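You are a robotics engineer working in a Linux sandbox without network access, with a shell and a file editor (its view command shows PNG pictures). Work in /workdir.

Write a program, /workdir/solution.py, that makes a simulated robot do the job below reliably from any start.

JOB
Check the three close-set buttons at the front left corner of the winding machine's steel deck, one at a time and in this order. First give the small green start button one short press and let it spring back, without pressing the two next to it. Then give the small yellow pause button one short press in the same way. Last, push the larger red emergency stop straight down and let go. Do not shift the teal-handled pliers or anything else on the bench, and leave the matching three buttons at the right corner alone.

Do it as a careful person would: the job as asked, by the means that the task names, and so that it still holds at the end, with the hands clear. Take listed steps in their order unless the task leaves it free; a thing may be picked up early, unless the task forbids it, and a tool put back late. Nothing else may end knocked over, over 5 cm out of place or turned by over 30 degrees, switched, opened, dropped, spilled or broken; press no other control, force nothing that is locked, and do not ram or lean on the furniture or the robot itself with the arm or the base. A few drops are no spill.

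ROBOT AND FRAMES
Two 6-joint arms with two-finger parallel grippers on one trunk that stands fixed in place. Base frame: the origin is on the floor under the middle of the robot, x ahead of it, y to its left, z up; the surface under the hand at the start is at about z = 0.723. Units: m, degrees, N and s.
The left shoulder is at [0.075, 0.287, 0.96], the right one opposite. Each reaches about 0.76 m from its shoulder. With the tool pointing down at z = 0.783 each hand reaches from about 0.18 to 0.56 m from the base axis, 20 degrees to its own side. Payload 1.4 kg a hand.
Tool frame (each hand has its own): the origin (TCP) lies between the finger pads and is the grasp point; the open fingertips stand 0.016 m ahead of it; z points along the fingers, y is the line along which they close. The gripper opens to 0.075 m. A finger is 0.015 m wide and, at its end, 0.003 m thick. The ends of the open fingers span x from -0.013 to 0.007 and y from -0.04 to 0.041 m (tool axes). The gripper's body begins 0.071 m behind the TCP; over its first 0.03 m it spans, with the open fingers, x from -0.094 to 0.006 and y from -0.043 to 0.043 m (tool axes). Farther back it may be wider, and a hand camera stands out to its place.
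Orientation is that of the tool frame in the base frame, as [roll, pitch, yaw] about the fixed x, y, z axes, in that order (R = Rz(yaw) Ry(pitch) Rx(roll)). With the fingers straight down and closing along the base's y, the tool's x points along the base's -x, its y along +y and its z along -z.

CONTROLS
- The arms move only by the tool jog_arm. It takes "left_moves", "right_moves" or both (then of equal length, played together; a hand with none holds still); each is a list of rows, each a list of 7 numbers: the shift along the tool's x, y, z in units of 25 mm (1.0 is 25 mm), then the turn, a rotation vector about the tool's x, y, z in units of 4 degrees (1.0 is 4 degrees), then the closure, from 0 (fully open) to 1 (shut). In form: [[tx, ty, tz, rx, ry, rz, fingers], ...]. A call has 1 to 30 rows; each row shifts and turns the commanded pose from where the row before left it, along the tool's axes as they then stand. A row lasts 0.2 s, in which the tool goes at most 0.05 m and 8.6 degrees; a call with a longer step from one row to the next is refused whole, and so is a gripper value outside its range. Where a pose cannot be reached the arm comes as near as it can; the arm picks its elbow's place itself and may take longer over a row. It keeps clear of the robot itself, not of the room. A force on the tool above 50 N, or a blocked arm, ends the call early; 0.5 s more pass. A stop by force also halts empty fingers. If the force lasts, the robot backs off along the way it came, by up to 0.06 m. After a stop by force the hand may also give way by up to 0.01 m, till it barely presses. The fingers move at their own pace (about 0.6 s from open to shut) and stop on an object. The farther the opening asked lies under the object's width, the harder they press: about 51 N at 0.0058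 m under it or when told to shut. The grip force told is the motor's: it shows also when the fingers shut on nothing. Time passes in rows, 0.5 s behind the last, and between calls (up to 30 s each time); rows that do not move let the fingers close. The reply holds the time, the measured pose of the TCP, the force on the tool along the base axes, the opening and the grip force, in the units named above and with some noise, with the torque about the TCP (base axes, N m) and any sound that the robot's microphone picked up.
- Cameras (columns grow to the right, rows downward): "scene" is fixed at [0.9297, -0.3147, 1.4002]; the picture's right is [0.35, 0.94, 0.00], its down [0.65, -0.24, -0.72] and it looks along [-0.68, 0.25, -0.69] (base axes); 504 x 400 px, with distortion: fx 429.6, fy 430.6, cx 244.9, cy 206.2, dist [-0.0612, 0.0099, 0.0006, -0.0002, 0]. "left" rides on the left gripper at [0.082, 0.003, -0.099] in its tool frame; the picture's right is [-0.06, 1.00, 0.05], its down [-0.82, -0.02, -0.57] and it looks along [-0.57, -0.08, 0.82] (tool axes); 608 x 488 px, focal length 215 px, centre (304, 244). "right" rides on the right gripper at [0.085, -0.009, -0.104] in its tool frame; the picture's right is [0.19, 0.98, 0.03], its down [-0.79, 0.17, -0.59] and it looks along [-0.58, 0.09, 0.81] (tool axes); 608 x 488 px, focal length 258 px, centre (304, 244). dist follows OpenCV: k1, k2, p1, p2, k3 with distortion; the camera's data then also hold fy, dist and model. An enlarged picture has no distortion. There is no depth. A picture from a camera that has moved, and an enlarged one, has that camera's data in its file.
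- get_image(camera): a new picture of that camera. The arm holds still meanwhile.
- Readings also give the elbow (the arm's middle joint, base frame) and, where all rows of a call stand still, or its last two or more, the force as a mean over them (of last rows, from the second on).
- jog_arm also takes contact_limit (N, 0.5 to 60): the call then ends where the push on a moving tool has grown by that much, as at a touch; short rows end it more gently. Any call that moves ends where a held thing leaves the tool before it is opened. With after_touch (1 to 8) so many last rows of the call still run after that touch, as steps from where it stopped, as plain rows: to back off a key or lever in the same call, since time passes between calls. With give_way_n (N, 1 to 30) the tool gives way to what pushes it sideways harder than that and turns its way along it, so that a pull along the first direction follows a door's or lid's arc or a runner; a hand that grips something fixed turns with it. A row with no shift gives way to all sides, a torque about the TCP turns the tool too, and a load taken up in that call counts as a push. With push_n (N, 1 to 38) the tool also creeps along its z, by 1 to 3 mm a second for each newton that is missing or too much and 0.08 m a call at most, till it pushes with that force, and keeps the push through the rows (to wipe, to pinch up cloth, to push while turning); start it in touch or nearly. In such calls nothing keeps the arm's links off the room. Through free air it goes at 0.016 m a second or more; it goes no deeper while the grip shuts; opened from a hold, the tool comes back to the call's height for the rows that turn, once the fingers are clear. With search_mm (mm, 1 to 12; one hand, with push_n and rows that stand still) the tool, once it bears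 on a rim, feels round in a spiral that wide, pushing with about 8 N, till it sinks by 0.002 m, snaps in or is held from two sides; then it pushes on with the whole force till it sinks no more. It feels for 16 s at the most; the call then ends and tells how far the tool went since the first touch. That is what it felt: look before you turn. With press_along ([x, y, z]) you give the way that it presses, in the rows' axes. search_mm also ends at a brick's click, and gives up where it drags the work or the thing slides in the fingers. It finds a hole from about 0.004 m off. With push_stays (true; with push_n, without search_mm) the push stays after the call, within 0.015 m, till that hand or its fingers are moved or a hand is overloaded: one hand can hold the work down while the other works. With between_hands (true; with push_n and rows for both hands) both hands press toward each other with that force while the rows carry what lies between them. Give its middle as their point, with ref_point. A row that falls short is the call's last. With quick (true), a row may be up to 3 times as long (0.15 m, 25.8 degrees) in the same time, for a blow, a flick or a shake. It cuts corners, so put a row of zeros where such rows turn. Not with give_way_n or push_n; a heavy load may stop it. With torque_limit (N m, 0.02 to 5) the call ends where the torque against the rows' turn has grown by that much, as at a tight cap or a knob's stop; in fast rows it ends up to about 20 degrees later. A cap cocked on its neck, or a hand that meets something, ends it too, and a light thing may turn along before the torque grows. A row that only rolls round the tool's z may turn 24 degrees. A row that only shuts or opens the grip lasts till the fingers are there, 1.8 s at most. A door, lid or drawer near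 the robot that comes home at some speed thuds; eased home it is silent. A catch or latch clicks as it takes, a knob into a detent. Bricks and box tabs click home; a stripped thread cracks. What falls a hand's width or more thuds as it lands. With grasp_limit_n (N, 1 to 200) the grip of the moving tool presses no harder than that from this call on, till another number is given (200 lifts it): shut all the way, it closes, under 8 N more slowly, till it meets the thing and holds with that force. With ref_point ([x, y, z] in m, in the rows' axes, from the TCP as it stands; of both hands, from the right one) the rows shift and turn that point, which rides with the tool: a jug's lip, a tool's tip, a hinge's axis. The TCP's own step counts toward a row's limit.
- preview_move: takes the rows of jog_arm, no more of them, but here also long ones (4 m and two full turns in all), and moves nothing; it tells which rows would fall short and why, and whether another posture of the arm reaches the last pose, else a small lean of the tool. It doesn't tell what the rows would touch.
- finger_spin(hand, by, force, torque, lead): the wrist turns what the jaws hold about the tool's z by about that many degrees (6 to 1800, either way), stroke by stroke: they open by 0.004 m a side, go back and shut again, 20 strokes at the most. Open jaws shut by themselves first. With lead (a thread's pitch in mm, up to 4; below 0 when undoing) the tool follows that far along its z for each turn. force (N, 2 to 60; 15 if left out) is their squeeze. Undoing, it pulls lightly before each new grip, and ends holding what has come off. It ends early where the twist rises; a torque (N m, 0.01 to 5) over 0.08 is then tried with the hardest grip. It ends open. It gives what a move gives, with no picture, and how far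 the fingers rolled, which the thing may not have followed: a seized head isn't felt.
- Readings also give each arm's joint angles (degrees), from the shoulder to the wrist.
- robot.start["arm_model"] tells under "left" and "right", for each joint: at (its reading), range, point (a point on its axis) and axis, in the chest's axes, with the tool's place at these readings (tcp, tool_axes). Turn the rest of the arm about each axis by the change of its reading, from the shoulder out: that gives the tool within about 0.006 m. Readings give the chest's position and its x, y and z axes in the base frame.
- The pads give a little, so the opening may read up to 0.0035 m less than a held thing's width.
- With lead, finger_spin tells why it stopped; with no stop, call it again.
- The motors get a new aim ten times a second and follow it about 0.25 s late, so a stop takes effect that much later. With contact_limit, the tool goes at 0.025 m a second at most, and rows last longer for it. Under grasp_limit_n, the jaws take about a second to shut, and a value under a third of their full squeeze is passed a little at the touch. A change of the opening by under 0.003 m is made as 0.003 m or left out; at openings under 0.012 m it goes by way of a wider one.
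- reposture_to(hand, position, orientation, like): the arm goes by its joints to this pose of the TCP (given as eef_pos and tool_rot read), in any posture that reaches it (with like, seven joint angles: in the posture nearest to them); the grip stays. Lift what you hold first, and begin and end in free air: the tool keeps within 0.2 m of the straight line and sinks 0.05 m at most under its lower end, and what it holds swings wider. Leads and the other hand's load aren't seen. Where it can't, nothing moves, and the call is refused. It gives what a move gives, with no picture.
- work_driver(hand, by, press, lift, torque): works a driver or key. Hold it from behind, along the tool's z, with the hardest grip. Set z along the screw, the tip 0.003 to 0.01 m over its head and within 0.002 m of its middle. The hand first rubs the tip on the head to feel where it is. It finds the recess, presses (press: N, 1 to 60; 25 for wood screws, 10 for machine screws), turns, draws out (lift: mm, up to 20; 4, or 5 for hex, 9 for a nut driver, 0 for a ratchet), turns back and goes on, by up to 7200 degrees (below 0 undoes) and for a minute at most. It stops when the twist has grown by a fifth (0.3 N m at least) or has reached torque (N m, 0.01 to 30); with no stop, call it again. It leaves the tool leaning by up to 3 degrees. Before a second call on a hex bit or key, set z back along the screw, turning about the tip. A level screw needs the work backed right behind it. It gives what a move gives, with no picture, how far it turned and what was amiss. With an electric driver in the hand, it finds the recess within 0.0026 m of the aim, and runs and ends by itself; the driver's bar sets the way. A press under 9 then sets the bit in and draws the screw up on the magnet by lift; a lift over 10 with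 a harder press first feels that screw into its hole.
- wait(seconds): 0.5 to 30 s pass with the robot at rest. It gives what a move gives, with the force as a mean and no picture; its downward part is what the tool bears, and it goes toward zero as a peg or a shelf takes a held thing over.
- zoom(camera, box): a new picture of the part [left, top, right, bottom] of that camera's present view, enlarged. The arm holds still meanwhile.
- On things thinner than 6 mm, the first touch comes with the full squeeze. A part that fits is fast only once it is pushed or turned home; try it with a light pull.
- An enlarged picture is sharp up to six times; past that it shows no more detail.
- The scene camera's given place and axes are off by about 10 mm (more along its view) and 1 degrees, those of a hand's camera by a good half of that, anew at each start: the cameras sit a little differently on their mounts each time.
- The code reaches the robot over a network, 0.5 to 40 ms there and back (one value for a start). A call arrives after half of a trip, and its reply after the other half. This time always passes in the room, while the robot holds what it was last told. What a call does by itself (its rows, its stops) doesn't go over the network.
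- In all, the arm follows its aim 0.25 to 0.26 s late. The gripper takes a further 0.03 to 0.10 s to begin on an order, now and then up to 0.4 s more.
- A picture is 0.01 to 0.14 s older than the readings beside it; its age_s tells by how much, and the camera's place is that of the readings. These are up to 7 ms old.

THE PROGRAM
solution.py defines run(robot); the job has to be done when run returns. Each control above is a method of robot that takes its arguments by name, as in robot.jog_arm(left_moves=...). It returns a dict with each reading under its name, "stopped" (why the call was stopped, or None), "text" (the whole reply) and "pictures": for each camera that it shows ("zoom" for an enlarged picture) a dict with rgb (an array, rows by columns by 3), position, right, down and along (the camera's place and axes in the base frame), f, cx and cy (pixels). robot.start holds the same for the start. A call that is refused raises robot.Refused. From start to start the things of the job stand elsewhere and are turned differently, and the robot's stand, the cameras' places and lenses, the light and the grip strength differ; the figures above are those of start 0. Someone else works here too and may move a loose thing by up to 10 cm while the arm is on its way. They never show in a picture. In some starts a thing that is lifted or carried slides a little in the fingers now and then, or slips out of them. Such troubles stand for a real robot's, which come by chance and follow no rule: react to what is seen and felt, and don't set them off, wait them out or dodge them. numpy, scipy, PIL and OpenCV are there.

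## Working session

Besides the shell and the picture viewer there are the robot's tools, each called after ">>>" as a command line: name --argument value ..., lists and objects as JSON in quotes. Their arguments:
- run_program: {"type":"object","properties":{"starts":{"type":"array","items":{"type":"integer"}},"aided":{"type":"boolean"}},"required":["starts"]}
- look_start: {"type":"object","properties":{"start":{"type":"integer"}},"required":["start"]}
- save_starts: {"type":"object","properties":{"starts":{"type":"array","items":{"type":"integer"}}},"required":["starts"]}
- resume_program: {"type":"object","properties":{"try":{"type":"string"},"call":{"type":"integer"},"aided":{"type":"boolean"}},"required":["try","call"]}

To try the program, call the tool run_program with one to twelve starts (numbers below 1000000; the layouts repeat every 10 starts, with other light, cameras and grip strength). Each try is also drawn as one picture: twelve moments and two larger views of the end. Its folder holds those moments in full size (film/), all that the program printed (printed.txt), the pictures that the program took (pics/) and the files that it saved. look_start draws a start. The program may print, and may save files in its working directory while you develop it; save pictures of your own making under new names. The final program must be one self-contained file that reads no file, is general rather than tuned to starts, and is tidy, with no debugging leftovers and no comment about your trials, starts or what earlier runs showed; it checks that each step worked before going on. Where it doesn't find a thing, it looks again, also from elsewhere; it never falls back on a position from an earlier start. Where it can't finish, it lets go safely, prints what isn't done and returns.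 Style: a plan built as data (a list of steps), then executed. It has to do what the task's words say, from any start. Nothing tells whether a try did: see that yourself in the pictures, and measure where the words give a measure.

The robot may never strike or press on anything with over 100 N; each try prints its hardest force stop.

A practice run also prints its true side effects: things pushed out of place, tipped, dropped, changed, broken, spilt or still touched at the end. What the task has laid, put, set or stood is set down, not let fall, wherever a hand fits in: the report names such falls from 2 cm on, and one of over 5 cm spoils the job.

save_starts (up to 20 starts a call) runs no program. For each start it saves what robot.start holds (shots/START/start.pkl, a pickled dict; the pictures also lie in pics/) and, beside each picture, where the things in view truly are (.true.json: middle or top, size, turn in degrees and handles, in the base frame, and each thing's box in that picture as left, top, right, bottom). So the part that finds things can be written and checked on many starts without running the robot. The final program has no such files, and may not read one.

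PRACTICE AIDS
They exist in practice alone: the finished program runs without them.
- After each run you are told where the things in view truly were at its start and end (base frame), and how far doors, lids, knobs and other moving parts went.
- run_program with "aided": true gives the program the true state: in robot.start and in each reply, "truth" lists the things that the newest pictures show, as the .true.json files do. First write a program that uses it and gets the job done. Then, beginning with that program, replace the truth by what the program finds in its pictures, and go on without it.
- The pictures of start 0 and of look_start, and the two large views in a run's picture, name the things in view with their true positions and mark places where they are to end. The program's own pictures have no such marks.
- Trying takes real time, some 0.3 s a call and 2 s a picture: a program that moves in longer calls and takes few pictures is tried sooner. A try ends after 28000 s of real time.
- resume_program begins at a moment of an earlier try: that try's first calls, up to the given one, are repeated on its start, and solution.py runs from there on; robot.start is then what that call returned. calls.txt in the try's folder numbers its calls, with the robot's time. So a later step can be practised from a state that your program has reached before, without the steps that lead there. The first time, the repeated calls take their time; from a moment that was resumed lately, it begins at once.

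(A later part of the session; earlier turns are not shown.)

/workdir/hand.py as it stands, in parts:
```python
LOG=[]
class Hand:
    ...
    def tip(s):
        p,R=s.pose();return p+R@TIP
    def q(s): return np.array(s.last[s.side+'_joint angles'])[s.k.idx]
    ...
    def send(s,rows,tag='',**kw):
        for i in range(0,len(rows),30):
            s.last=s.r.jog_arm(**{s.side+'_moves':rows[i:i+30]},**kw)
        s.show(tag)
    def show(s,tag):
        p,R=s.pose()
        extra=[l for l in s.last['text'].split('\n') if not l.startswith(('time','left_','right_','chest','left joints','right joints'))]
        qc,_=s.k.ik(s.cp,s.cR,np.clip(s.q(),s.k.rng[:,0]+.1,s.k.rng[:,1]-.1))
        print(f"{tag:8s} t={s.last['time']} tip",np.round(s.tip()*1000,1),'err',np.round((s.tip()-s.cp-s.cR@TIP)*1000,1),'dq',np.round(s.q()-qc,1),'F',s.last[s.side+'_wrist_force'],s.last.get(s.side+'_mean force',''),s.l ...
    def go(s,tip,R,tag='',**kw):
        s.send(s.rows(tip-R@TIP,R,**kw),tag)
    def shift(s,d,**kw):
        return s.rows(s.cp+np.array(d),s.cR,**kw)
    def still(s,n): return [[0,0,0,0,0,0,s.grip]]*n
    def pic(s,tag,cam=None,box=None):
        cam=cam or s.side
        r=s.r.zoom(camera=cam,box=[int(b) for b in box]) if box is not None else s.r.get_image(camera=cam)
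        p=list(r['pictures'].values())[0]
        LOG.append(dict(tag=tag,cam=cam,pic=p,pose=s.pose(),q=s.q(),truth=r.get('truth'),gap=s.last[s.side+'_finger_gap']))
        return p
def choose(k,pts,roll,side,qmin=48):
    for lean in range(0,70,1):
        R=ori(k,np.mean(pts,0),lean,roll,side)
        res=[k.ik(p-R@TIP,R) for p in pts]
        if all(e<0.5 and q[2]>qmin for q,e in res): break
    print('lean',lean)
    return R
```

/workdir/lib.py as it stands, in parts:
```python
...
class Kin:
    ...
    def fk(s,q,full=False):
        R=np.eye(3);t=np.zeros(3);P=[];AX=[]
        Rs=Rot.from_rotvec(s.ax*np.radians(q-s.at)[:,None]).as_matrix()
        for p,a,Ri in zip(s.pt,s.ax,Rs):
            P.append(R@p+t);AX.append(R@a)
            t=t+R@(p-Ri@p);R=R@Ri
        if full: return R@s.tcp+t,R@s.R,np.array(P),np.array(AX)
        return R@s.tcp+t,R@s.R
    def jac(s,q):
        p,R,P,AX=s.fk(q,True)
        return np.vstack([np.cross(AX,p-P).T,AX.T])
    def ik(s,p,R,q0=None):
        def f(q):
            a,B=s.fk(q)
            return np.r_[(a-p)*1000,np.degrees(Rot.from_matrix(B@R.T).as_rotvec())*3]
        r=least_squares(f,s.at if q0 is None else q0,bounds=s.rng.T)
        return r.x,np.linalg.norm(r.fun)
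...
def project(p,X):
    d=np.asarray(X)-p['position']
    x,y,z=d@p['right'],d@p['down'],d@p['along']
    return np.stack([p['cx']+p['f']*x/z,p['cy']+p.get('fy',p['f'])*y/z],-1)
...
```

View /workdir/pics/a.png

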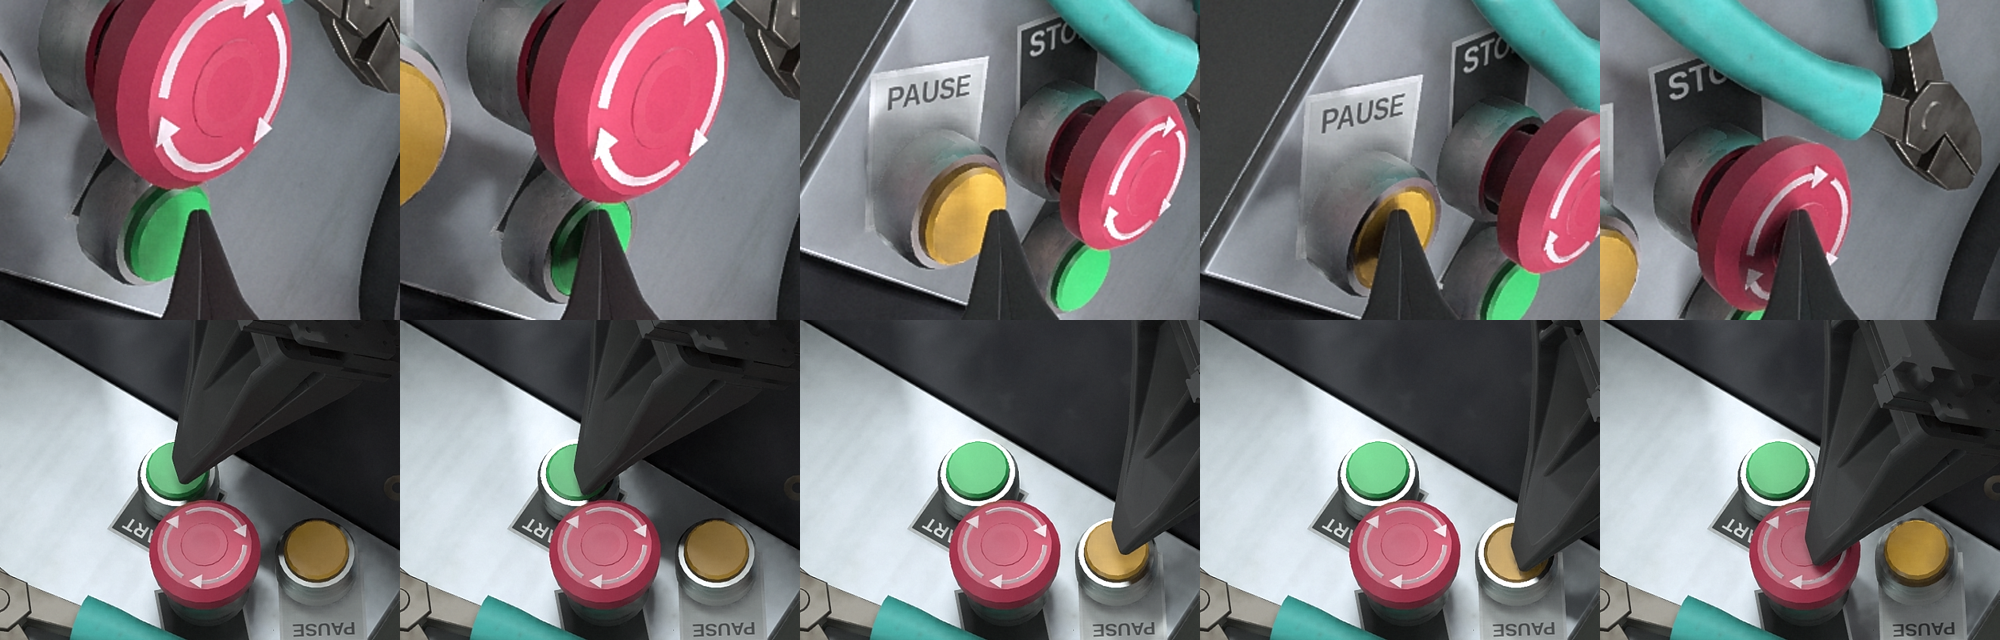

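```bash
cd /workdir && python3 - <<'E'
s=open('hand.py').read()
s=s.replace("        print(f\"{tag:8s}","        REP.append(dict(tag=tag,side=s.side,q=s.q(),qc=qc,J=s.k.jac(s.q()),r={k:v for k,v in s.last.items() if k!='pictures'}))\n        print(f\"{tag:8s}").replace("LOG=[]","LOG=[];REP=[]")
open('hand.py','w').write(s)
E
cat > exp.py <<'E'
KJ=np.array([80,80,80,20,10,10.])
def ramp(L,forces):
    qc,_=L.k.ik(L.cp,L.cR,L.q());J=L.k.jac(L.q());rows=[]
    for F in forces:
        p,R=L.k.fk(qc+np.degrees(J[2]*-F/KJ))
        rows+=L.rows(p,R,step=0.049,turn=8.5)
    return rows
def run(robot):
    s=robot.start
    T={t['name']:t for t in s['truth']}
    G=np.array(T['left start button']['centre'])+[0,0,0.007]
    Y=np.array(T['left pause button']['centre'])+[0,0,0.007]
    E=np.array(T['left emergency stop head']['centre'])+[0,0,0.006]
    L=Hand(robot,'left');Rr=Hand(robot,'right')
    c=project(s['pictures']['scene'],E);sbox=[c[0]-42,c[1]-33,c[0]+42,c[1]+33]
    L.pic('start','scene',sbox)
    if Rr.cp[1]>-0.28: Rr.send(Rr.shift([0,-0.3-Rr.cp[1],0.0]),'park')
    R=choose(L.k,[G,Y,E],75,8)
    up=np.array([0,0,1.])
    L.go(np.r_[L.tip()[:2],max(L.tip()[2],G[2]+0.16)],L.cR,'rise')
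    L.go(G+[-0.08,0.12,0.16],R,'stage')
    box=[152,122,456,366]
    print('G',G,'Y',Y,'E',E)
    view=R@np.array([0.082,0,-0.115]);view/=view[2]
    L.go(E+[0.02,0,0]+0.08*view,R,'look');L.pic('open',box=box)
    L.grip=1;L.send(L.still(3),'shut');L.pic('shut',box=box)
    for name,B in (('G',G),('Y',Y),('E',E)):
        B=B-R[:,0]*[1,1,0]*0.002
        L.go(B+0.04*up,R,name+'40');L.pic(name+'40',box=box)
        for h in (0.02,0.008):
            L.send(L.shift(B+h*up-L.tip(),step=0.005),name+str(h))
        L.pic(name+'hov',box=box)
        rows=L.shift([0,0,-0.012],n=3)
        if name!='E':
            rows+=ramp(L,[8,16,22,22,12,3,0])+L.shift([0,0,0.05],n=2)
            L.send(rows,name+'press')
        else:
            L.send(rows,'Etouch')
            for i in range(10):
                L.send(ramp(L,[3.5])+L.still(3),f'Ep{i}')
                if L.last['stopped']: break
            L.pic('Ep',box=box);L.pic('Ep','scene',sbox)
            L.go(B+0.04*up,R,name+'40')
    L.pic('after',box=box)
    L.go(G+[-0.08,0.12,0.16],R,'stage')
    L.pic('end','scene',sbox)
    pickle.dump(LOG,open('log.pkl','wb'));pickle.dump(REP,open('rep.pkl','wb'))
    print(' '*3000)
E
cat lib.py hand.py exp.py > solution.py
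```

```text
(no output)
```

>>> run_program --starts '[0,11,2,13,4,5,6,17]' --aided true

```text
start 0: the program ran to its end; ended at 48 s after 42 calls; force stops 0; side effects: none; picture: runs/004_start0/film.png
truly, at the start (base frame, m): left start button middle [0.463, -0.099, 0.732], slid to -0.0 (shut 0.0, open 0.004); left pause button middle [0.467, -0.044, 0.732], slid to -0.0 (shut 0.0, open 0.004); left emergency stop middle [0.49, -0.073, 0.741], slid to -0.0 (shut 0.0, open 0.005); cutting pliers middle [0.556, -0.1, 0.728], turned -130.0 degrees; wound stator middle [0.523, -0.261, 0.858], turned 127.0 degrees; grey spool stand middle [0.523, -0.287, 0.77], turned -95.0 degrees; copper wire reel middle [0.308, -0.464, 0.776], turned 123.0 degrees; left emergency stop head middle [0.49, -0.073, 0.746], turned to -0.0 degrees (shut 0.0, open 45.0); small green screwdriver middle [0.419, -0.43, 0.782], turned -14.0 degrees; cutting pliers handle middle [0.572, -0.114, 0.728], turned to -0.0 degrees (shut 0.0, open -28.0); orange wedge dish middle [0.51, -0.438, 0.728], turned -95.0 degrees; slot liner middle [0.675, -0.408, 0.916], turned -81.0 degrees; long hex key middle [0.414, -0.528, 0.725], turned -152.0 degrees; slot liner middle [0.699, -0.404, 0.916], turned -75.0 degrees; slot liner middle [0.674, -0.452, 0.916], turned -99.0 degrees; short hex key middle [0.502, -0.504, 0.724], turned 169.0 degrees
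truly, at the end (base frame, m): left start button middle [0.463, -0.099, 0.732], slid to -0.0 (shut 0.0, open 0.004); left pause button middle [0.467, -0.044, 0.732], slid to -0.0 (shut 0.0, open 0.004); left emergency stop middle [0.49, -0.073, 0.737], slid to 0.0046 (shut 0.0, open 0.005); cutting pliers middle [0.556, -0.1, 0.728], turned -130.0 degrees; left emergency stop head middle [0.49, -0.073, 0.741], turned to -0.0 degrees (shut 0.0, open 45.0); wound stator middle [0.523, -0.261, 0.858], turned 127.0 degrees; copper wire reel middle [0.308, -0.464, 0.776], turned 123.0 degrees; small green screwdriver middle [0.419, -0.43, 0.782], turned -14.0 degrees; grey spool stand middle [0.523, -0.287, 0.77], turned -95.0 degrees; cutting pliers handle middle [0.572, -0.114, 0.728], turned to -0.0 degrees (shut 0.0, open -28.0); orange wedge dish middle [0.51, -0.438, 0.728], turned -95.0 degrees; long hex key middle [0.414, -0.528, 0.725], turned -152.0 degrees; right start button middle [0.421, -0.553, 0.732], slid to -0.0 (shut 0.0, open 0.004); slot liner middle [0.675, -0.408, 0.916], turned -81.0 degrees; short hex key middle [0.502, -0.504, 0.724], turned 169.0 degrees; slot liner middle [0.674, -0.452, 0.916], turned -99.0 degrees
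truly, parts that move: left start button slides from 0 (shut) to 4 (open) mm: -0 at the start, -0 to -0 on the way, -0 at the end; left pause button slides from 0 (shut) to 4 (open) mm: -0 at the start, -0 to -0 on the way, -0 at the end; left emergency stop slides from 0 (shut) to 5 (open) mm: -0 at the start, -0 to 4.8 on the way, 4.6 at the end; left emergency stop head turns from 0 (shut) to 45 (open) degrees: -0 at the start, -0 to -0 on the way, -0 at the end; cutting pliers handle turns from 0 (shut) to -28 (open) degrees: -0 at the start, -0 to -0 on the way, -0 at the end; right start button slides from 0 (shut) to 4 (open) mm: -0 at the start, -0 to -0 on the way, -0 at the end; left wire guide carriage slides from 0 (shut) to 29 (open) mm: 0 at the start, 0 to 0 on the way, 0 at the end; left chuck turns from 0 (shut) to 360 (open) degrees: 0 at the start, 0 to 0 on the way, 0 at the end

start 11: the program ran to its end; ended at 47 s after 39 calls; force stops 0; side effects: none; picture: runs/004_start11/film.png
truly, at the start (base frame, m): left start button middle [0.649, -0.039, 0.83], slid to -0.0 (shut 0.0, open 0.004); left pause button middle [0.641, 0.023, 0.83], slid to -0.0 (shut 0.0, open 0.004); left emergency stop middle [0.673, -0.003, 0.84], slid to -0.0 (shut 0.0, open 0.005); cutting pliers middle [0.717, 0.0, 0.825], turned -86.0 degrees; dark paint tin middle [0.577, -0.251, 0.926], turned -97.0 degrees; insulation sheet middle [0.565, -0.26, 1.037], its own corners [[0.483, -0.211, 1.033], [0.537, -0.351, 1.034], [0.647, -0.309, 1.034], [0.593, -0.169, 1.036]], 100% lying open; paint tin lid middle [0.577, -0.251, 1.035], turned -97.0 degrees; left emergency stop head middle [0.673, -0.003, 0.845], turned to -0.0 degrees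 (shut 0.0, open 45.0)
truly, at the end (base frame, m): left start button middle [0.649, -0.039, 0.83], slid to -0.0 (shut 0.0, open 0.004); left pause button middle [0.641, 0.023, 0.83], slid to -0.0 (shut 0.0, open 0.004); left emergency stop middle [0.673, -0.003, 0.84], slid to -0.0 (shut 0.0, open 0.005); cutting pliers middle [0.717, 0.0, 0.825], turned -86.0 degrees; dark paint tin middle [0.577, -0.251, 0.926], turned -97.0 degrees; insulation sheet middle [0.565, -0.26, 1.037], its own corners [[0.483, -0.211, 1.033], [0.537, -0.351, 1.034], [0.647, -0.309, 1.034], [0.593, -0.169, 1.036]], 100% lying open; paint tin lid middle [0.577, -0.251, 1.035], turned -97.0 degrees; left emergency stop head middle [0.673, -0.003, 0.845], turned to -0.0 degrees (shut 0.0, open 45.0); cutting pliers handle middle [0.74, 0.001, 0.825], turned to -0.0 degrees (shut 0.0, open -28.0)
truly, parts that move: left start button slides from 0 (shut) to 4 (open) mm: -0 at the start, -0 to -0 on the way, -0 at the end; left pause button slides from 0 (shut) to 4 (open) mm: -0 at the start, -0 to -0 on the way, -0 at the end; left emergency stop slides from 0 (shut) to 5 (open) mm: -0 at the start, -0 to 5.4 on the way, -0 at the end; left emergency stop head turns from 0 (shut) to 45 (open) degrees: -0 at the start, -0 to 37.6 on the way, -0 at the end; cutting pliers handle turns from 0 (shut) to -28 (open) degrees: -0 at the start, -0 to -0 on the way, -0 at the end; left wire guide carriage slides from 0 (shut) to 32 (open) mm: 0 at the start, 0 to 0 on the way, 0 at the end; left chuck screw turns from 0 (shut) to 360 (open) degrees: 0 at the start, 0 to 0 on the way, 0 at the end; left chuck turns from 0 (shut) to 360 (open) degrees: -0 at the start, -0 to 21.9 on the way, 21.9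 at the end

start 2: the program ran to its end; ended at 45 s after 42 calls; force stops 0; side effects: none; picture: runs/004_start2/film.png
truly, at the start (base frame, m): left start button middle [0.433, -0.038, 0.713], slid to -0.0 (shut 0.0, open 0.004); left pause button middle [0.439, 0.017, 0.713], slid to -0.0 (shut 0.0, open 0.004); left emergency stop middle [0.461, -0.012, 0.722], slid to -0.0 (shut 0.0, open 0.005); cutting pliers middle [0.53, -0.04, 0.709], turned 77.0 degrees; wound stator middle [0.488, -0.197, 0.835], turned 125.0 degrees; grey spool stand middle [0.487, -0.222, 0.75], turned -96.0 degrees; left emergency stop head middle [0.461, -0.012, 0.726], turned to -0.0 degrees (shut 0.0, open 45.0); small green screwdriver middle [0.369, -0.373, 0.711], turned 46.0 degrees; cutting pliers handle middle [0.51, -0.035, 0.708], turned to -0.0 degrees (shut 0.0, open -28.0); orange wedge dish middle [0.47, -0.37, 0.709], turned -96.0 degrees; long hex key middle [0.412, -0.452, 0.706], turned 165.0 degrees; short hex key middle [0.461, -0.434, 0.705], turned 168.0 degrees; right start button middle [0.38, -0.48, 0.713], slid to -0.0 (shut 0.0, open 0.004); slot liner clump middle [0.655, -0.372, 0.875], turned -93.0 degrees; slot liner middle [0.653, -0.39, 0.893], turned -102.0 degrees; slot liner middle [0.679, -0.345, 0.893], turned -93.0 degrees
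truly, at the end (base frame, m): left start button middle [0.433, -0.038, 0.713], slid to -0.0 (shut 0.0, open 0.004); left pause button middle [0.439, 0.017, 0.713], slid to -0.0 (shut 0.0, open 0.004); left emergency stop middle [0.461, -0.012, 0.717], slid to 0.0045 (shut 0.0, open 0.005); cutting pliers middle [0.53, -0.04, 0.709], turned 77.0 degrees; left emergency stop head middle [0.461, -0.012, 0.721], turned to -0.0 degrees (shut 0.0, open 45.0); wound stator middle [0.488, -0.197, 0.835], turned 125.0 degrees; cutting pliers handle middle [0.51, -0.035, 0.708], turned to -0.0 degrees (shut 0.0, open -28.0); small green screwdriver middle [0.369, -0.373, 0.711], turned 46.0 degrees; grey spool stand middle [0.487, -0.222, 0.75], turned -96.0 degrees; right start button middle [0.38, -0.48, 0.713], slid to -0.0 (shut 0.0, open 0.004); orange wedge dish middle [0.47, -0.37, 0.709], turned -96.0 degrees; long hex key middle [0.412, -0.452, 0.706], turned 165.0 degrees; right emergency stop head middle [0.401, -0.509, 0.726], turned to -0.0 degrees (shut 0.0, open 45.0); right emergency stop middle [0.401, -0.509, 0.722], slid to -0.0 (shut 0.0, open 0.005); rusty wound stator middle [0.462, -0.481, 0.76], turned -165.0 degrees; short hex key middle [0.461, -0.434, 0.705], turned 168.0 degrees
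truly, parts that move: left start button slides from 0 (shut) to 4 (open) mm: -0 at the start, -0 to -0 on the way, -0 at the end; left pause button slides from 0 (shut) to 4 (open) mm: -0 at the start, -0 to -0 on the way, -0 at the end; left emergency stop slides from 0 (shut) to 5 (open) mm: -0 at the start, -0 to 4.7 on the way, 4.5 at the end; left emergency stop head turns from 0 (shut) to 45 (open) degrees: -0 at the start, -0 to -0 on the way, -0 at the end; cutting pliers handle turns from 0 (shut) to -28 (open) degrees: -0 at the start, -0 to -0 on the way, -0 at the end; right start button slides from 0 (shut) to 4 (open) mm: -0 at the start, -0 to -0 on the way, -0 at the end; right emergency stop head turns from 0 (shut) to 45 (open) degrees: -0 at the start, -0 to -0 on the way, -0 at the end; right emergency stop slides from 0 (shut) to 5 (open) mm: -0 at the start, -0 to -0 on the way, -0 at the end

start 13: the program ran to its end; ended at 47 s after 42 calls; force stops 0; side effects: none; picture: runs/004_start13/film.png
truly, at the start (base frame, m): left start button middle [0.514, 0.001, 0.721], slid to -0.0 (shut 0.0, open 0.004); left pause button middle [0.511, 0.056, 0.721], slid to -0.0 (shut 0.0, open 0.004); left emergency stop middle [0.538, 0.03, 0.73], slid to -0.0 (shut 0.0, open 0.005); cutting pliers middle [0.578, 0.013, 0.717], turned -103.0 degrees; wound stator middle [0.594, -0.15, 0.845], turned 134.0 degrees; left emergency stop head middle [0.538, 0.03, 0.734], turned to -0.0 degrees (shut 0.0, open 45.0); grey spool stand middle [0.597, -0.175, 0.759], turned -87.0 degrees; small green screwdriver middle [0.492, -0.315, 0.719], turned 88.0 degrees; cutting pliers handle middle [0.598, 0.008, 0.717], turned to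 -0.0 degrees (shut 0.0, open -28.0); orange wedge dish middle [0.604, -0.326, 0.717], turned -87.0 degrees
truly, at the end (base frame, m): left start button middle [0.514, 0.001, 0.721], slid to -0.0 (shut 0.0, open 0.004); left pause button middle [0.511, 0.056, 0.721], slid to -0.0 (shut 0.0, open 0.004); left emergency stop middle [0.538, 0.03, 0.726], slid to 0.0045 (shut 0.0, open 0.005); cutting pliers middle [0.578, 0.013, 0.717], turned -103.0 degrees; left emergency stop head middle [0.538, 0.03, 0.73], turned to -0.0 degrees (shut 0.0, open 45.0); cutting pliers handle middle [0.598, 0.008, 0.717], turned to -0.0 degrees (shut 0.0, open -28.0); small green screwdriver middle [0.492, -0.315, 0.719], turned 88.0 degrees; wound stator middle [0.594, -0.15, 0.845], turned 134.0 degrees; right start button middle [0.532, -0.45, 0.721], slid to -0.0 (shut 0.0, open 0.004); grey spool stand middle [0.597, -0.175, 0.759], turned -87.0 degrees; long hex key middle [0.558, -0.42, 0.714], turned -170.0 degrees; right emergency stop head middle [0.557, -0.475, 0.734], turned to -0.0 degrees (shut 0.0, open 45.0); right emergency stop middle [0.557, -0.475, 0.73], slid to -0.0 (shut 0.0, open 0.005); orange wedge dish middle [0.604, -0.326, 0.717], turned -87.0 degrees; right pause button middle [0.53, -0.505, 0.721], slid to -0.0 (shut 0.0, open 0.004); rusty wound stator middle [0.613, -0.437, 0.769], turned -156.0 degrees
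truly, parts that move: left start button slides from 0 (shut) to 4 (open) mm: -0 at the start, -0 to -0 on the way, -0 at the end; left pause button slides from 0 (shut) to 4 (open) mm: -0 at the start, -0 to -0 on the way, -0 at the end; left emergency stop slides from 0 (shut) to 5 (open) mm: -0 at the start, -0 to 4.7 on the way, 4.5 at the end; left emergency stop head turns from 0 (shut) to 45 (open) degrees: -0 at the start, -0 to -0 on the way, -0 at the end; cutting pliers handle turns from 0 (shut) to -28 (open) degrees: -0 at the start, -0 to -0 on the way, -0 at the end; right start button slides from 0 (shut) to 4 (open) mm: -0 at the start, -0 to -0 on the way, -0 at the end; right emergency stop head turns from 0 (shut) to 45 (open) degrees: -0 at the start, -0 to -0 on the way, -0 at the end; right emergency stop slides from 0 (shut) to 5 (open) mm: -0 at the start, -0 to -0 on the way, -0 at the end

start 4: the program ran to its end; ended at 47 s after 42 calls; force stops 0; side effects: none; picture: runs/004_start4/film.png
truly, at the start (base frame, m): left start button middle [0.448, -0.103, 0.755], slid to -0.0 (shut 0.0, open 0.004); left pause button middle [0.453, -0.046, 0.755], slid to -0.0 (shut 0.0, open 0.004); left emergency stop middle [0.476, -0.075, 0.764], slid to -0.0 (shut 0.0, open 0.005); cutting pliers middle [0.588, -0.101, 0.75], turned 44.0 degrees; wound stator middle [0.509, -0.266, 0.882], turned 126.0 degrees; grey spool stand middle [0.508, -0.293, 0.793], turned -95.0 degrees; left emergency stop head middle [0.476, -0.075, 0.768], turned to -0.0 degrees (shut 0.0, open 45.0); small green screwdriver middle [0.388, -0.442, 0.752], turned 50.0 degrees; orange wedge dish middle [0.495, -0.447, 0.751], turned -95.0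 degrees; cutting pliers handle middle [0.573, -0.086, 0.75], turned to -0.0 degrees (shut 0.0, open -28.0); slot liner middle [0.664, -0.417, 0.94], turned -81.0 degrees; long hex key middle [0.421, -0.539, 0.747], turned -148.0 degrees; slot liner middle [0.688, -0.414, 0.94], turned -75.0 degrees; left wire guide carriage middle [0.689, -0.23, 0.804], slid to 0.0 (shut 0.0, open 0.029); right start button middle [0.405, -0.563, 0.755], slid to -0.0 (shut 0.0, open 0.004); slot liner clump middle [0.688, -0.445, 0.923], turned -92.0 degrees
truly, at the end (base frame, m): left start button middle [0.448, -0.103, 0.755], slid to -0.0 (shut 0.0, open 0.004); left pause button middle [0.453, -0.046, 0.755], slid to -0.0 (shut 0.0, open 0.004); left emergency stop middle [0.476, -0.075, 0.759], slid to 0.0047 (shut 0.0, open 0.005); cutting pliers middle [0.588, -0.101, 0.75], turned 44.0 degrees; wound stator middle [0.509, -0.266, 0.882], turned 126.0 degrees; left emergency stop head middle [0.476, -0.075, 0.763], turned to -0.0 degrees (shut 0.0, open 45.0); grey spool stand middle [0.508, -0.293, 0.793], turned -95.0 degrees; cutting pliers handle middle [0.573, -0.086, 0.75], turned to -0.0 degrees (shut 0.0, open -28.0); small green screwdriver middle [0.388, -0.442, 0.752], turned 50.0 degrees; orange wedge dish middle [0.495, -0.447, 0.751], turned -95.0 degrees; long hex key middle [0.421, -0.539, 0.747], turned -148.0 degrees; slot liner middle [0.664, -0.417, 0.94], turned -81.0 degrees; right start button middle [0.405, -0.563, 0.755], slid to -0.0 (shut 0.0, open 0.004); slot liner middle [0.688, -0.414, 0.94], turned -75.0 degrees; rusty wound stator middle [0.49, -0.562, 0.804], turned -164.0 degrees; right emergency stop head middle [0.427, -0.593, 0.768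], turned to -0.0 degrees (shut 0.0, open 45.0)
truly, parts that move: left start button slides from 0 (shut) to 4 (open) mm: -0 at the start, -0 to -0 on the way, -0 at the end; left pause button slides from 0 (shut) to 4 (open) mm: -0 at the start, -0 to -0 on the way, -0 at the end; left emergency stop slides from 0 (shut) to 5 (open) mm: -0 at the start, -0 to 4.9 on the way, 4.7 at the end; left emergency stop head turns from 0 (shut) to 45 (open) degrees: -0 at the start, -0 to -0 on the way, -0 at the end; cutting pliers handle turns from 0 (shut) to -28 (open) degrees: -0 at the start, -0 to -0 on the way, -0 at the end; left wire guide carriage slides from 0 (shut) to 29 (open) mm: 0 at the start, 0 to 0 on the way, 0 at the end; right start button slides from 0 (shut) to 4 (open) mm: -0 at the start, -0 to -0 on the way, -0 at the end; right emergency stop head turns from 0 (shut) to 45 (open) degrees: -0 at the start, -0 to -0 on the way, -0 at the end

start 5: the program ran to its end; ended at 46 s after 42 calls; force stops 0; side effects: none; picture: runs/004_start5/film.png
truly, at the start (base frame, m): left start button middle [0.441, -0.002, 0.719], slid to -0.0 (shut 0.0, open 0.004); left pause button middle [0.442, 0.053, 0.719], slid to -0.0 (shut 0.0, open 0.004); cutting pliers middle [0.536, 0.012, 0.715], turned -78.0 degrees; wound stator middle [0.51, -0.156, 0.842], turned 130.0 degrees; grey spool stand middle [0.511, -0.182, 0.756], turned -91.0 degrees; left emergency stop head middle [0.467, 0.026, 0.732], turned to -0.0 degrees (shut 0.0, open 45.0); small green screwdriver middle [0.393, -0.312, 0.717], turned 82.0 degrees; orange wedge dish middle [0.507, -0.332, 0.715], turned -91.0 degrees; cutting pliers handle middle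 [0.556, 0.016, 0.714], turned to -0.0 degrees (shut 0.0, open -28.0); long hex key middle [0.45, -0.417, 0.712], turned -165.0 degrees; right start button middle [0.427, -0.449, 0.719], slid to -0.0 (shut 0.0, open 0.004); left wire guide carriage middle [0.682, -0.11, 0.766], slid to 0.0 (shut 0.0, open 0.028); rusty wound stator middle [0.509, -0.443, 0.766], turned -160.0 degrees; slot liner clump middle [0.693, -0.317, 0.882], turned -88.0 degrees; short hex key middle [0.543, -0.4, 0.711], turned 177.0 degrees; right emergency stop head middle [0.451, -0.476, 0.732], turned to -0.0 degrees (shut 0.0, open 45.0)
truly, at the end (base frame, m): left start button middle [0.441, -0.002, 0.719], slid to -0.0 (shut 0.0, open 0.004); left pause button middle [0.442, 0.053, 0.719], slid to -0.0 (shut 0.0, open 0.004); left emergency stop middle [0.467, 0.026, 0.723], slid to 0.0045 (shut 0.0, open 0.005); cutting pliers middle [0.536, 0.012, 0.715], turned -78.0 degrees; left emergency stop head middle [0.467, 0.026, 0.727], turned to -0.0 degrees (shut 0.0, open 45.0); small green screwdriver middle [0.393, -0.312, 0.717], turned 82.0 degrees; wound stator middle [0.51, -0.156, 0.842], turned 130.0 degrees; cutting pliers handle middle [0.556, 0.016, 0.714], turned to -0.0 degrees (shut 0.0, open -28.0); right start button middle [0.427, -0.449, 0.719], slid to -0.0 (shut 0.0, open 0.004); long hex key middle [0.45, -0.417, 0.712], turned -165.0 degrees; grey spool stand middle [0.511, -0.182, 0.756], turned -91.0 degrees; orange wedge dish middle [0.507, -0.332, 0.715], turned -91.0 degrees; right emergency stop head middle [0.451, -0.476, 0.732], turned to -0.0 degrees (shut 0.0, open 45.0); rusty wound stator middle [0.509, -0.443, 0.766], turned -160.0 degrees; right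 pause button middle [0.422, -0.504, 0.719], slid to -0.0 (shut 0.0, open 0.004); short hex key middle [0.543, -0.4, 0.711], turned 177.0 degrees
truly, parts that move: left start button slides from 0 (shut) to 4 (open) mm: -0 at the start, -0 to -0 on the way, -0 at the end; left pause button slides from 0 (shut) to 4 (open) mm: -0 at the start, -0 to -0 on the way, -0 at the end; left emergency stop head turns from 0 (shut) to 45 (open) degrees: -0 at the start, -0 to 0.1 on the way, -0 at the end; cutting pliers handle turns from 0 (shut) to -28 (open) degrees: -0 at the start, -0 to -0 on the way, -0 at the end; right start button slides from 0 (shut) to 4 (open) mm: -0 at the start, -0 to -0 on the way, -0 at the end; left wire guide carriage slides from 0 (shut) to 28 (open) mm: 0 at the start, 0 to 0 on the way, 0 at the end; right emergency stop head turns from 0 (shut) to 45 (open) degrees: -0 at the start, -0 to -0 on the way, -0 at the end; left emergency stop slides from 0 (shut) to 5 (open) mm: -0 at the start, -0 to 4.7 on the way, 4.5 at the end

start 6: the program ran to its end; ended at 48 s after 41 calls; force stops 0; side effects: none; picture: runs/004_start6/film.png
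truly, at the start (base frame, m): left start button middle [0.557, -0.036, 0.824], slid to -0.0 (shut 0.0, open 0.004); left pause button middle [0.558, 0.027, 0.824], slid to -0.0 (shut 0.0, open 0.004); left emergency stop middle [0.586, -0.004, 0.834], slid to -0.0 (shut 0.0, open 0.005); cutting pliers middle [0.656, -0.013, 0.819], turned -51.0 degrees; small green screwdriver middle [0.542, -0.399, 0.822], turned 102.0 degrees; grey spool stand middle [0.637, -0.243, 0.866], turned -91.0 degrees; wound stator middle [0.636, -0.213, 0.965], turned 130.0 degrees; orange wedge dish middle [0.632, -0.414, 0.819], turned -91.0 degrees; long hex key middle [0.594, -0.507, 0.815], turned -175.0 degrees; right start button middle [0.54, -0.549, 0.824], slid to -0.0 (shut 0.0, open 0.004); right emergency stop head middle [0.567, -0.58, 0.838], turned to -0.0 degrees (shut 0.0, open 45.0); right emergency stop middle [0.567, -0.58, 0.834], slid to -0.0 (shut 0.0, open 0.005); rusty wound stator middle [0.634, -0.542, 0.878], turned -160.0 degrees; left emergency stop head middle [0.586, -0.004, 0.838], turned to -0.0 degrees (shut 0.0, open 45.0); cutting pliers handle middle [0.674, 0.001, 0.818], turned to -0.0 degrees (shut 0.0, open -28.0); right wire guide carriage middle [0.815, -0.437, 0.878], slid to 0.0 (shut 0.0, open 0.032)
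truly, at the end (base frame, m): left start button middle [0.557, -0.036, 0.824], slid to -0.0 (shut 0.0, open 0.004); left pause button middle [0.558, 0.027, 0.824], slid to -0.0 (shut 0.0, open 0.004); left emergency stop middle [0.586, -0.004, 0.834], slid to -0.0 (shut 0.0, open 0.005); cutting pliers middle [0.656, -0.013, 0.819], turned -51.0 degrees; small green screwdriver middle [0.542, -0.399, 0.822], turned 102.0 degrees; grey spool stand middle [0.637, -0.243, 0.866], turned -91.0 degrees; wound stator middle [0.636, -0.213, 0.965], turned 130.0 degrees; orange wedge dish middle [0.632, -0.414, 0.819], turned -91.0 degrees; long hex key middle [0.594, -0.507, 0.815], turned -175.0 degrees; right start button middle [0.54, -0.549, 0.824], slid to -0.0 (shut 0.0, open 0.004); left emergency stop head middle [0.586, -0.004, 0.838], turned to -0.0 degrees (shut 0.0, open 45.0); right emergency stop head middle [0.567, -0.58, 0.838], turned to -0.0 degrees (shut 0.0, open 45.0); right emergency stop middle [0.567, -0.58, 0.834], slid to -0.0 (shut 0.0, open 0.005); rusty wound stator middle [0.634, -0.542, 0.878], turned -160.0 degrees; cutting pliers handle middle [0.674, 0.001, 0.818], turned to -0.0 degrees (shut 0.0, open -28.0); right wire guide carriage middle [0.815, -0.437, 0.878], slid to 0.0 (shut 0.0, open 0.032)
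truly, parts that move: left start button slides from 0 (shut) to 4 (open) mm: -0 at the start, -0 to 1.8 on the way, -0 at the end; left pause button slides from 0 (shut) to 4 (open) mm: -0 at the start, -0 to -0 on the way, -0 at the end; left emergency stop slides from 0 (shut) to 5 (open) mm: -0 at the start, -0 to 5.4 on the way, -0 at the end; right start button slides from 0 (shut) to 4 (open) mm: -0 at the start, -0 to -0 on the way, -0 at the end; right emergency stop head turns from 0 (shut) to 45 (open) degrees: -0 at the start, -0 to -0 on the way, -0 at the end; right emergency stop slides from 0 (shut) to 5 (open) mm: -0 at the start, -0 to -0 on the way, -0 at the end; left emergency stop head turns from 0 (shut) to 45 (open) degrees: -0 at the start, -0 to 45 on the way, -0 at the end; cutting pliers handle turns from 0 (shut) to -28 (open) degrees: -0 at the start, -0 to -0 on the way, -0 at the end

start 17: the program ran to its end; ended at 38 s after 35 calls; force stops 1, the hardest at 50 N; side effects: none; picture: runs/004_start17/film.png
truly, at the start (base frame, m): left start button middle [0.6, -0.043, 0.835], slid to -0.0 (shut 0.0, open 0.004); left pause button middle [0.605, 0.019, 0.835], slid to -0.0 (shut 0.0, open 0.004); left emergency stop middle [0.631, -0.014, 0.845], slid to -0.0 (shut 0.0, open 0.005); cutting pliers middle [0.678, -0.053, 0.83], turned 44.0 degrees; funnel middle [0.432, -0.416, 0.891], turned 62.0 degrees; small green screwdriver middle [0.547, -0.404, 0.899], turned -16.0 degrees; grey spool stand middle [0.665, -0.254, 0.877], turned -95.0 degrees; orange wedge dish middle [0.65, -0.424, 0.83], turned -95.0 degrees; wound stator middle [0.666, -0.224, 0.975], turned 126.0 degrees; long hex key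 middle [0.609, -0.524, 0.827], turned 157.0 degrees; right emergency stop head middle [0.574, -0.584, 0.85], turned to -0.0 degrees (shut 0.0, open 45.0); right pause button middle [0.539, -0.613, 0.835], slid to -0.0 (shut 0.0, open 0.004); rusty wound stator middle [0.643, -0.55, 0.889], turned -164.0 degrees; left emergency stop head middle [0.631, -0.014, 0.85], turned to -0.0 degrees (shut 0.0, open 45.0); cutting pliers handle middle [0.662, -0.035, 0.83], turned to -0.0 degrees (shut 0.0, open -28.0); short hex key middle [0.706, -0.511, 0.826], turned -168.0 degrees
truly, at the end (base frame, m): left start button middle [0.6, -0.043, 0.835], slid to -0.0 (shut 0.0, open 0.004); left pause button middle [0.605, 0.019, 0.835], slid to -0.0 (shut 0.0, open 0.004); left emergency stop middle [0.631, -0.014, 0.84], slid to 0.0051 (shut 0.0, open 0.005); cutting pliers middle [0.678, -0.053, 0.83], turned 44.0 degrees; funnel middle [0.432, -0.416, 0.891], turned 62.0 degrees; small green screwdriver middle [0.547, -0.404, 0.899], turned -16.0 degrees; grey spool stand middle [0.665, -0.254, 0.877], turned -95.0 degrees; left emergency stop head middle [0.631, -0.014, 0.845], turned to -0.0 degrees (shut 0.0, open 45.0); orange wedge dish middle [0.65, -0.424, 0.83], turned -95.0 degrees; wound stator middle [0.666, -0.224, 0.975], turned 126.0 degrees; long hex key middle [0.609, -0.524, 0.827], turned 157.0 degrees; cutting pliers handle middle [0.662, -0.035, 0.83], turned to -0.0 degrees (shut 0.0, open -28.0); right emergency stop head middle [0.574, -0.584, 0.85], turned to -0.0 degrees (shut 0.0, open 45.0); right pause button middle [0.539, -0.613, 0.835], slid to -0.0 (shut 0.0, open 0.004); rusty wound stator middle [0.643, -0.55, 0.889], turned -164.0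 degrees; short hex key middle [0.706, -0.511, 0.826], turned -168.0 degrees
truly, parts that move: left start button slides from 0 (shut) to 4 (open) mm: -0 at the start, -0 to -0 on the way, -0 at the end; left pause button slides from 0 (shut) to 4 (open) mm: -0 at the start, -0 to -0 on the way, -0 at the end; left emergency stop slides from 0 (shut) to 5 (open) mm: -0 at the start, -0 to 5.1 on the way, 5.1 at the end; right emergency stop head turns from 0 (shut) to 45 (open) degrees: -0 at the start, -0 to -0 on the way, -0 at the end; right pause button slides from 0 (shut) to 4 (open) mm: -0 at the start, -0 to -0 on the way, -0 at the end; left emergency stop head turns from 0 (shut) to 45 (open) degrees: -0 at the start, -0 to 5.4 on the way, -0 at the end; cutting pliers handle turns from 0 (shut) to -28 (open) degrees: -0 at the start, -0 to -0 on the way, -0 at the end; right start button slides from 0 (shut) to 4 (open) mm: -0 at the start, -0 to -0 on the way, -0 at the end
```

```bash
cd /workdir && f(){ grep -v '^ *$' runs/004_start$1/printed.txt | sed 's/  */ /g; s/\[ /[/g; s/-0.0,/0,/g; s/ F \[[^]]*\]/ F/; s/ dq \[[^]]*\]//' | grep -E "$2" | cut -c1-190; }; for s in 0 11 2 13 4 5 6 17; do echo "$s: $(f $s 'lean') $(f $s 'heard' | awk '{printf "%s ",$1}')"; done; f 6 '^G |Gpress|Etouch|Ep'; f 11 '^G |Etouch|Ep[3-9]'; f 17 'Ep[1-9]' | cut -c1-300; grep Ep3 runs/004_start17/printed.txt | cut -c130-600
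python3 - <<'E'
import pickle,numpy as np
np.set_printoptions(precision=1,suppress=True)
for s in (0,2,13,4,5,11):
    R=[r for r in pickle.load(open(f'runs/004_start{s}/rep.pkl','rb')) if r['tag'].startswith('Ep')]
    tau=np.array([r['J'].T@np.r_[r['r']['left_wrist_force'],r['r']['left_wrist_torque']] for r in R]);dq=np.radians([r['q']-r['qc'] for r in R])
    print(s,'K',np.array([np.polyfit(dq[:,j],tau[:,j],1)[0] for j in range(6)]),'dq',np.degrees(dq[-1]),'F',R[-1]['r']['left_wrist_force'],[r['r']['left_mean force'][2] for r in R if 'click' in r['r']['text']])
E
```

```text
0: lean 16 Gpress Ypress Ep4 
11: lean 46 Gpress Ypress Ep4 
2: lean 2 Gpress Ypress Ep3 
13: lean 11 Gpress Ypress Ep4 
4: lean 14 Gpress Ypress Ep3 
5: lean 0 Gpress Ypress Ep4 
6: lean 28 Gpress Ypress Ep4 
17: lean 38 Gpress Ypress Ep3 
G [0.557 -0.036 0.831] Y [0.558 0.027 0.831] E [0.586 -0.004 0.844]
Gpress t=17.8 tip [557.3 -37.1 875.5] err [1.5 -0.3 7.1] F ['heard: click'] [0, 0, 0, 0, 0.0, -0.0]
Etouch t=30.3 tip [597.3 -13.5 860.5] err [12.4 -8.4 27.4] F [0, 0, 0, 45.0, 0.0, 21.8]
Ep0 t=31.6 tip [596.5 -13.7 859.2] err [23.5 -14.6 49.4] F [5.99, -4.38, 10.14] [0, 0, 0, 45.0, 0.0, 21.8]
Ep1 t=32.9 tip [596. -14. 857.7] err [35.8 -21.5 70.1] F [0.4, -0.91, 11.23] [0, 0, 0, 45.0, 0.0, 21.8]
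Ep2 t=34.3 tip [595.2 -14.5 854.5] err [48.8 -29.1 88.1] F [0.82, -0.92, 14.67] [0, 0, 0.0014, 45.0, 0.0, 21.8]
Ep3 t=35.6 tip [594. -14.4 851.4] err [61.8 -36.4 105.1] F [-2.1, 0.37, 17.25] [0, 0, 0.0026, 45.0, 0.0, 21.8]
Ep4 t=36.9 tip [592.9 -14.4 847.3] err [75.7 -44.4 119.9] F [-3.35, 1.63, 19.97] ['heard: click'] [0, 0, 0.0046, 45.0, 0.0, 21.8]
Ep5 t=38.3 tip [591.7 -14. 843.1] err [89.9 -52.2 133.5] F [-5.21, 1.98, 22.67] [0, 0, 0.0054, 45.0, 0.0, 21.8]
Ep6 t=39.6 tip [590.2 -14. 836.7] err [104.3 -60.6 143.6] F [-1.37, -0.24, 26.14] [0, 0, 0.0054, 45.0, 0.0, 21.8]
Ep7 t=40.9 tip [589.8 -14.2 834.6] err [120.2 -69.6 156.8] F [-1.4, 0.09, 29.13] [0, 0, 0.0054, 45.0, 0.0, 21.8]
Ep8 t=42.3 tip [588.9 -14.9 833.1] err [136. -79.3 169.5] F [-2.75, 0.53, 32.5] [0, 0, 0.0054, 45.0, 0.0, 21.8]
Ep9 t=44.1 tip [603.1 -19.5 857.4] err [167.2 -93.1 206.8] F [-5.05, 2.1, 35.12] stopped in row 4 (left hand): the arm was blocked (hand on something outside); the commanded pose is now the 
G [0.649 -0.039 0.837] Y [0.641 0.023 0.837] E [0.673 -0.003 0.851]
Etouch t=31.6 tip [676.5 -8.3 864.5] err [6.2 -2. 19.8] F [0, 0, 0, 0, 0.0, 21.9]
Ep3 t=36.8 tip [682.6 -11.6 854.5] err [75.6 -34.7 130.9] F [-6.88, 3.0, 14.55] [0, 0, 0.0011, 29.0, 0.0, 21.9]
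Ep4 t=38.1 tip [682.4 -14.1 850.1] err [95. -46.5 153. ] F [-0.68, -0.01, 18.49] ['heard: click'] [0, 0, 0.003, 35.5, 0.0, 21.9]
Ep5 t=39.5 tip [681.1 -14.4 845.6] err [114.4 -56.7 173.3] F [-3.06, 1.4, 20.33] [0, 0, 0.0041, 35.9, 0.0, 21.9]
Ep6 t=40.8 tip [684.5 -15.7 840.5] err [139.4 -68.4 191.2] F [-6.82, 3.36, 23.43] [0, 0, 0.0054, 37.6, 0.0, 21.9]
Ep7 t=42.6 tip [694.3 -17.2 858.1] err [172. -80.9 229.9] F [-0.64, 0.4, 24.84] stopped in row 4 (left hand): the arm was blocked (hand on something outside); the commanded pose is now the m
Ep1 t=32.6 tip [636.9 -19. 863. ] err [34.1 -15.1 68.6] F [-1.21, 0.5, 10.58] [0, 0, 0, 5.4, 0.0, 21.8]
Ep2 t=33.9 tip [636.6 -19.5 860.8] err [48.7 -23.1 92.2] F [-7.08, 4.45, 13.26] [0, 0, 0.0006, 5.4, 0.0, 21.8]
Ep3 t=34.8 tip [640.7 -20.1 861.9] err [68.8 -31.8 117.7] F stopped in row 2 (left hand): the force on the tool passed its limit at 50 N (the readings are from after the stop); the commanded
ped in row 2 (left hand): the force on the tool passed its limit at 50 N (the readings are from after the stop); the commanded pose is now the measured one ['heard: click', 'stops so far: 1, the hardest at 50 N', 'stopped in row 2 (left hand): the force on the tool passed its limit at 50 N (the readings are from after the stop); the commanded pose is now the measured one'] [-0.0, -0.0, 0.0051, -0.0, 0.0, 21.8]
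0 K [ 0.3 86.1 94.4 21.5  8.4 26.3] dq [ -0.  -13.6  -6.6  -5.    3.5  -1.3] F [-3.0, 2.3, 36.6] [20.86]
2 K [-153.9   86.9   70.4   24.7   11.   -24.4] dq [  0.  -12.   -6.2   1.6   4.1  -0. ] F [-2.7, 1.4, 35.7] [16.88]
13 K [41.8 72.3 55.  -6.8  8.8 -3.2] dq [  0.2 -12.6  -6.   -3.7   5.3  -1.1] F [-5.0, 1.1, 33.6] [19.13]
4 K [-199.9   79.9   67.1   13.2    9.1   13.4] dq [ -0.1 -13.4  -7.3  -3.7   4.   -1.4] F [-6.2, 4.0, 35.8] [17.3]
5 K [98.7 76.  62.1 77.1  7.9  9.3] dq [  0.  -11.4  -5.6   1.4   4.4   0.2] F [-2.4, 0.9, 33.1] [19.81]
11 K [ 1.3 11.6 25.  -3.2  2.7 -4.3] dq [  0.2 -12.2  -6.5 -26.5   3.5  -5. ] F [-15.3, 7.4, 3.1] [18.49]
```

```bash
cd /workdir && python3 - <<'E'
import pickle,cv2,numpy as np
from PIL import Image
ims=[]
for s in (0,11,2,13,4,5,6,17):
    L=pickle.load(open(f'runs/004_start{s}/log.pkl','rb'))
    col=[]
    for tag,cam in (('start','scene'),('open','left'),('shut','left'),('Ghov','left'),('Ep','left')):
      for l in L:
        if l['tag']==tag and l['cam']==cam:
            im=l['pic']['rgb']
            if tag in('Ep','Ghov'): im=im[90:330,154:454]
            col.append(cv2.resize(im,(250,200),interpolation=cv2.INTER_AREA))
    ims.append(np.vstack(col))
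Image.fromarray(np.hstack(ims)).save('pics/a.png')
E
```

```text
(no output)
```

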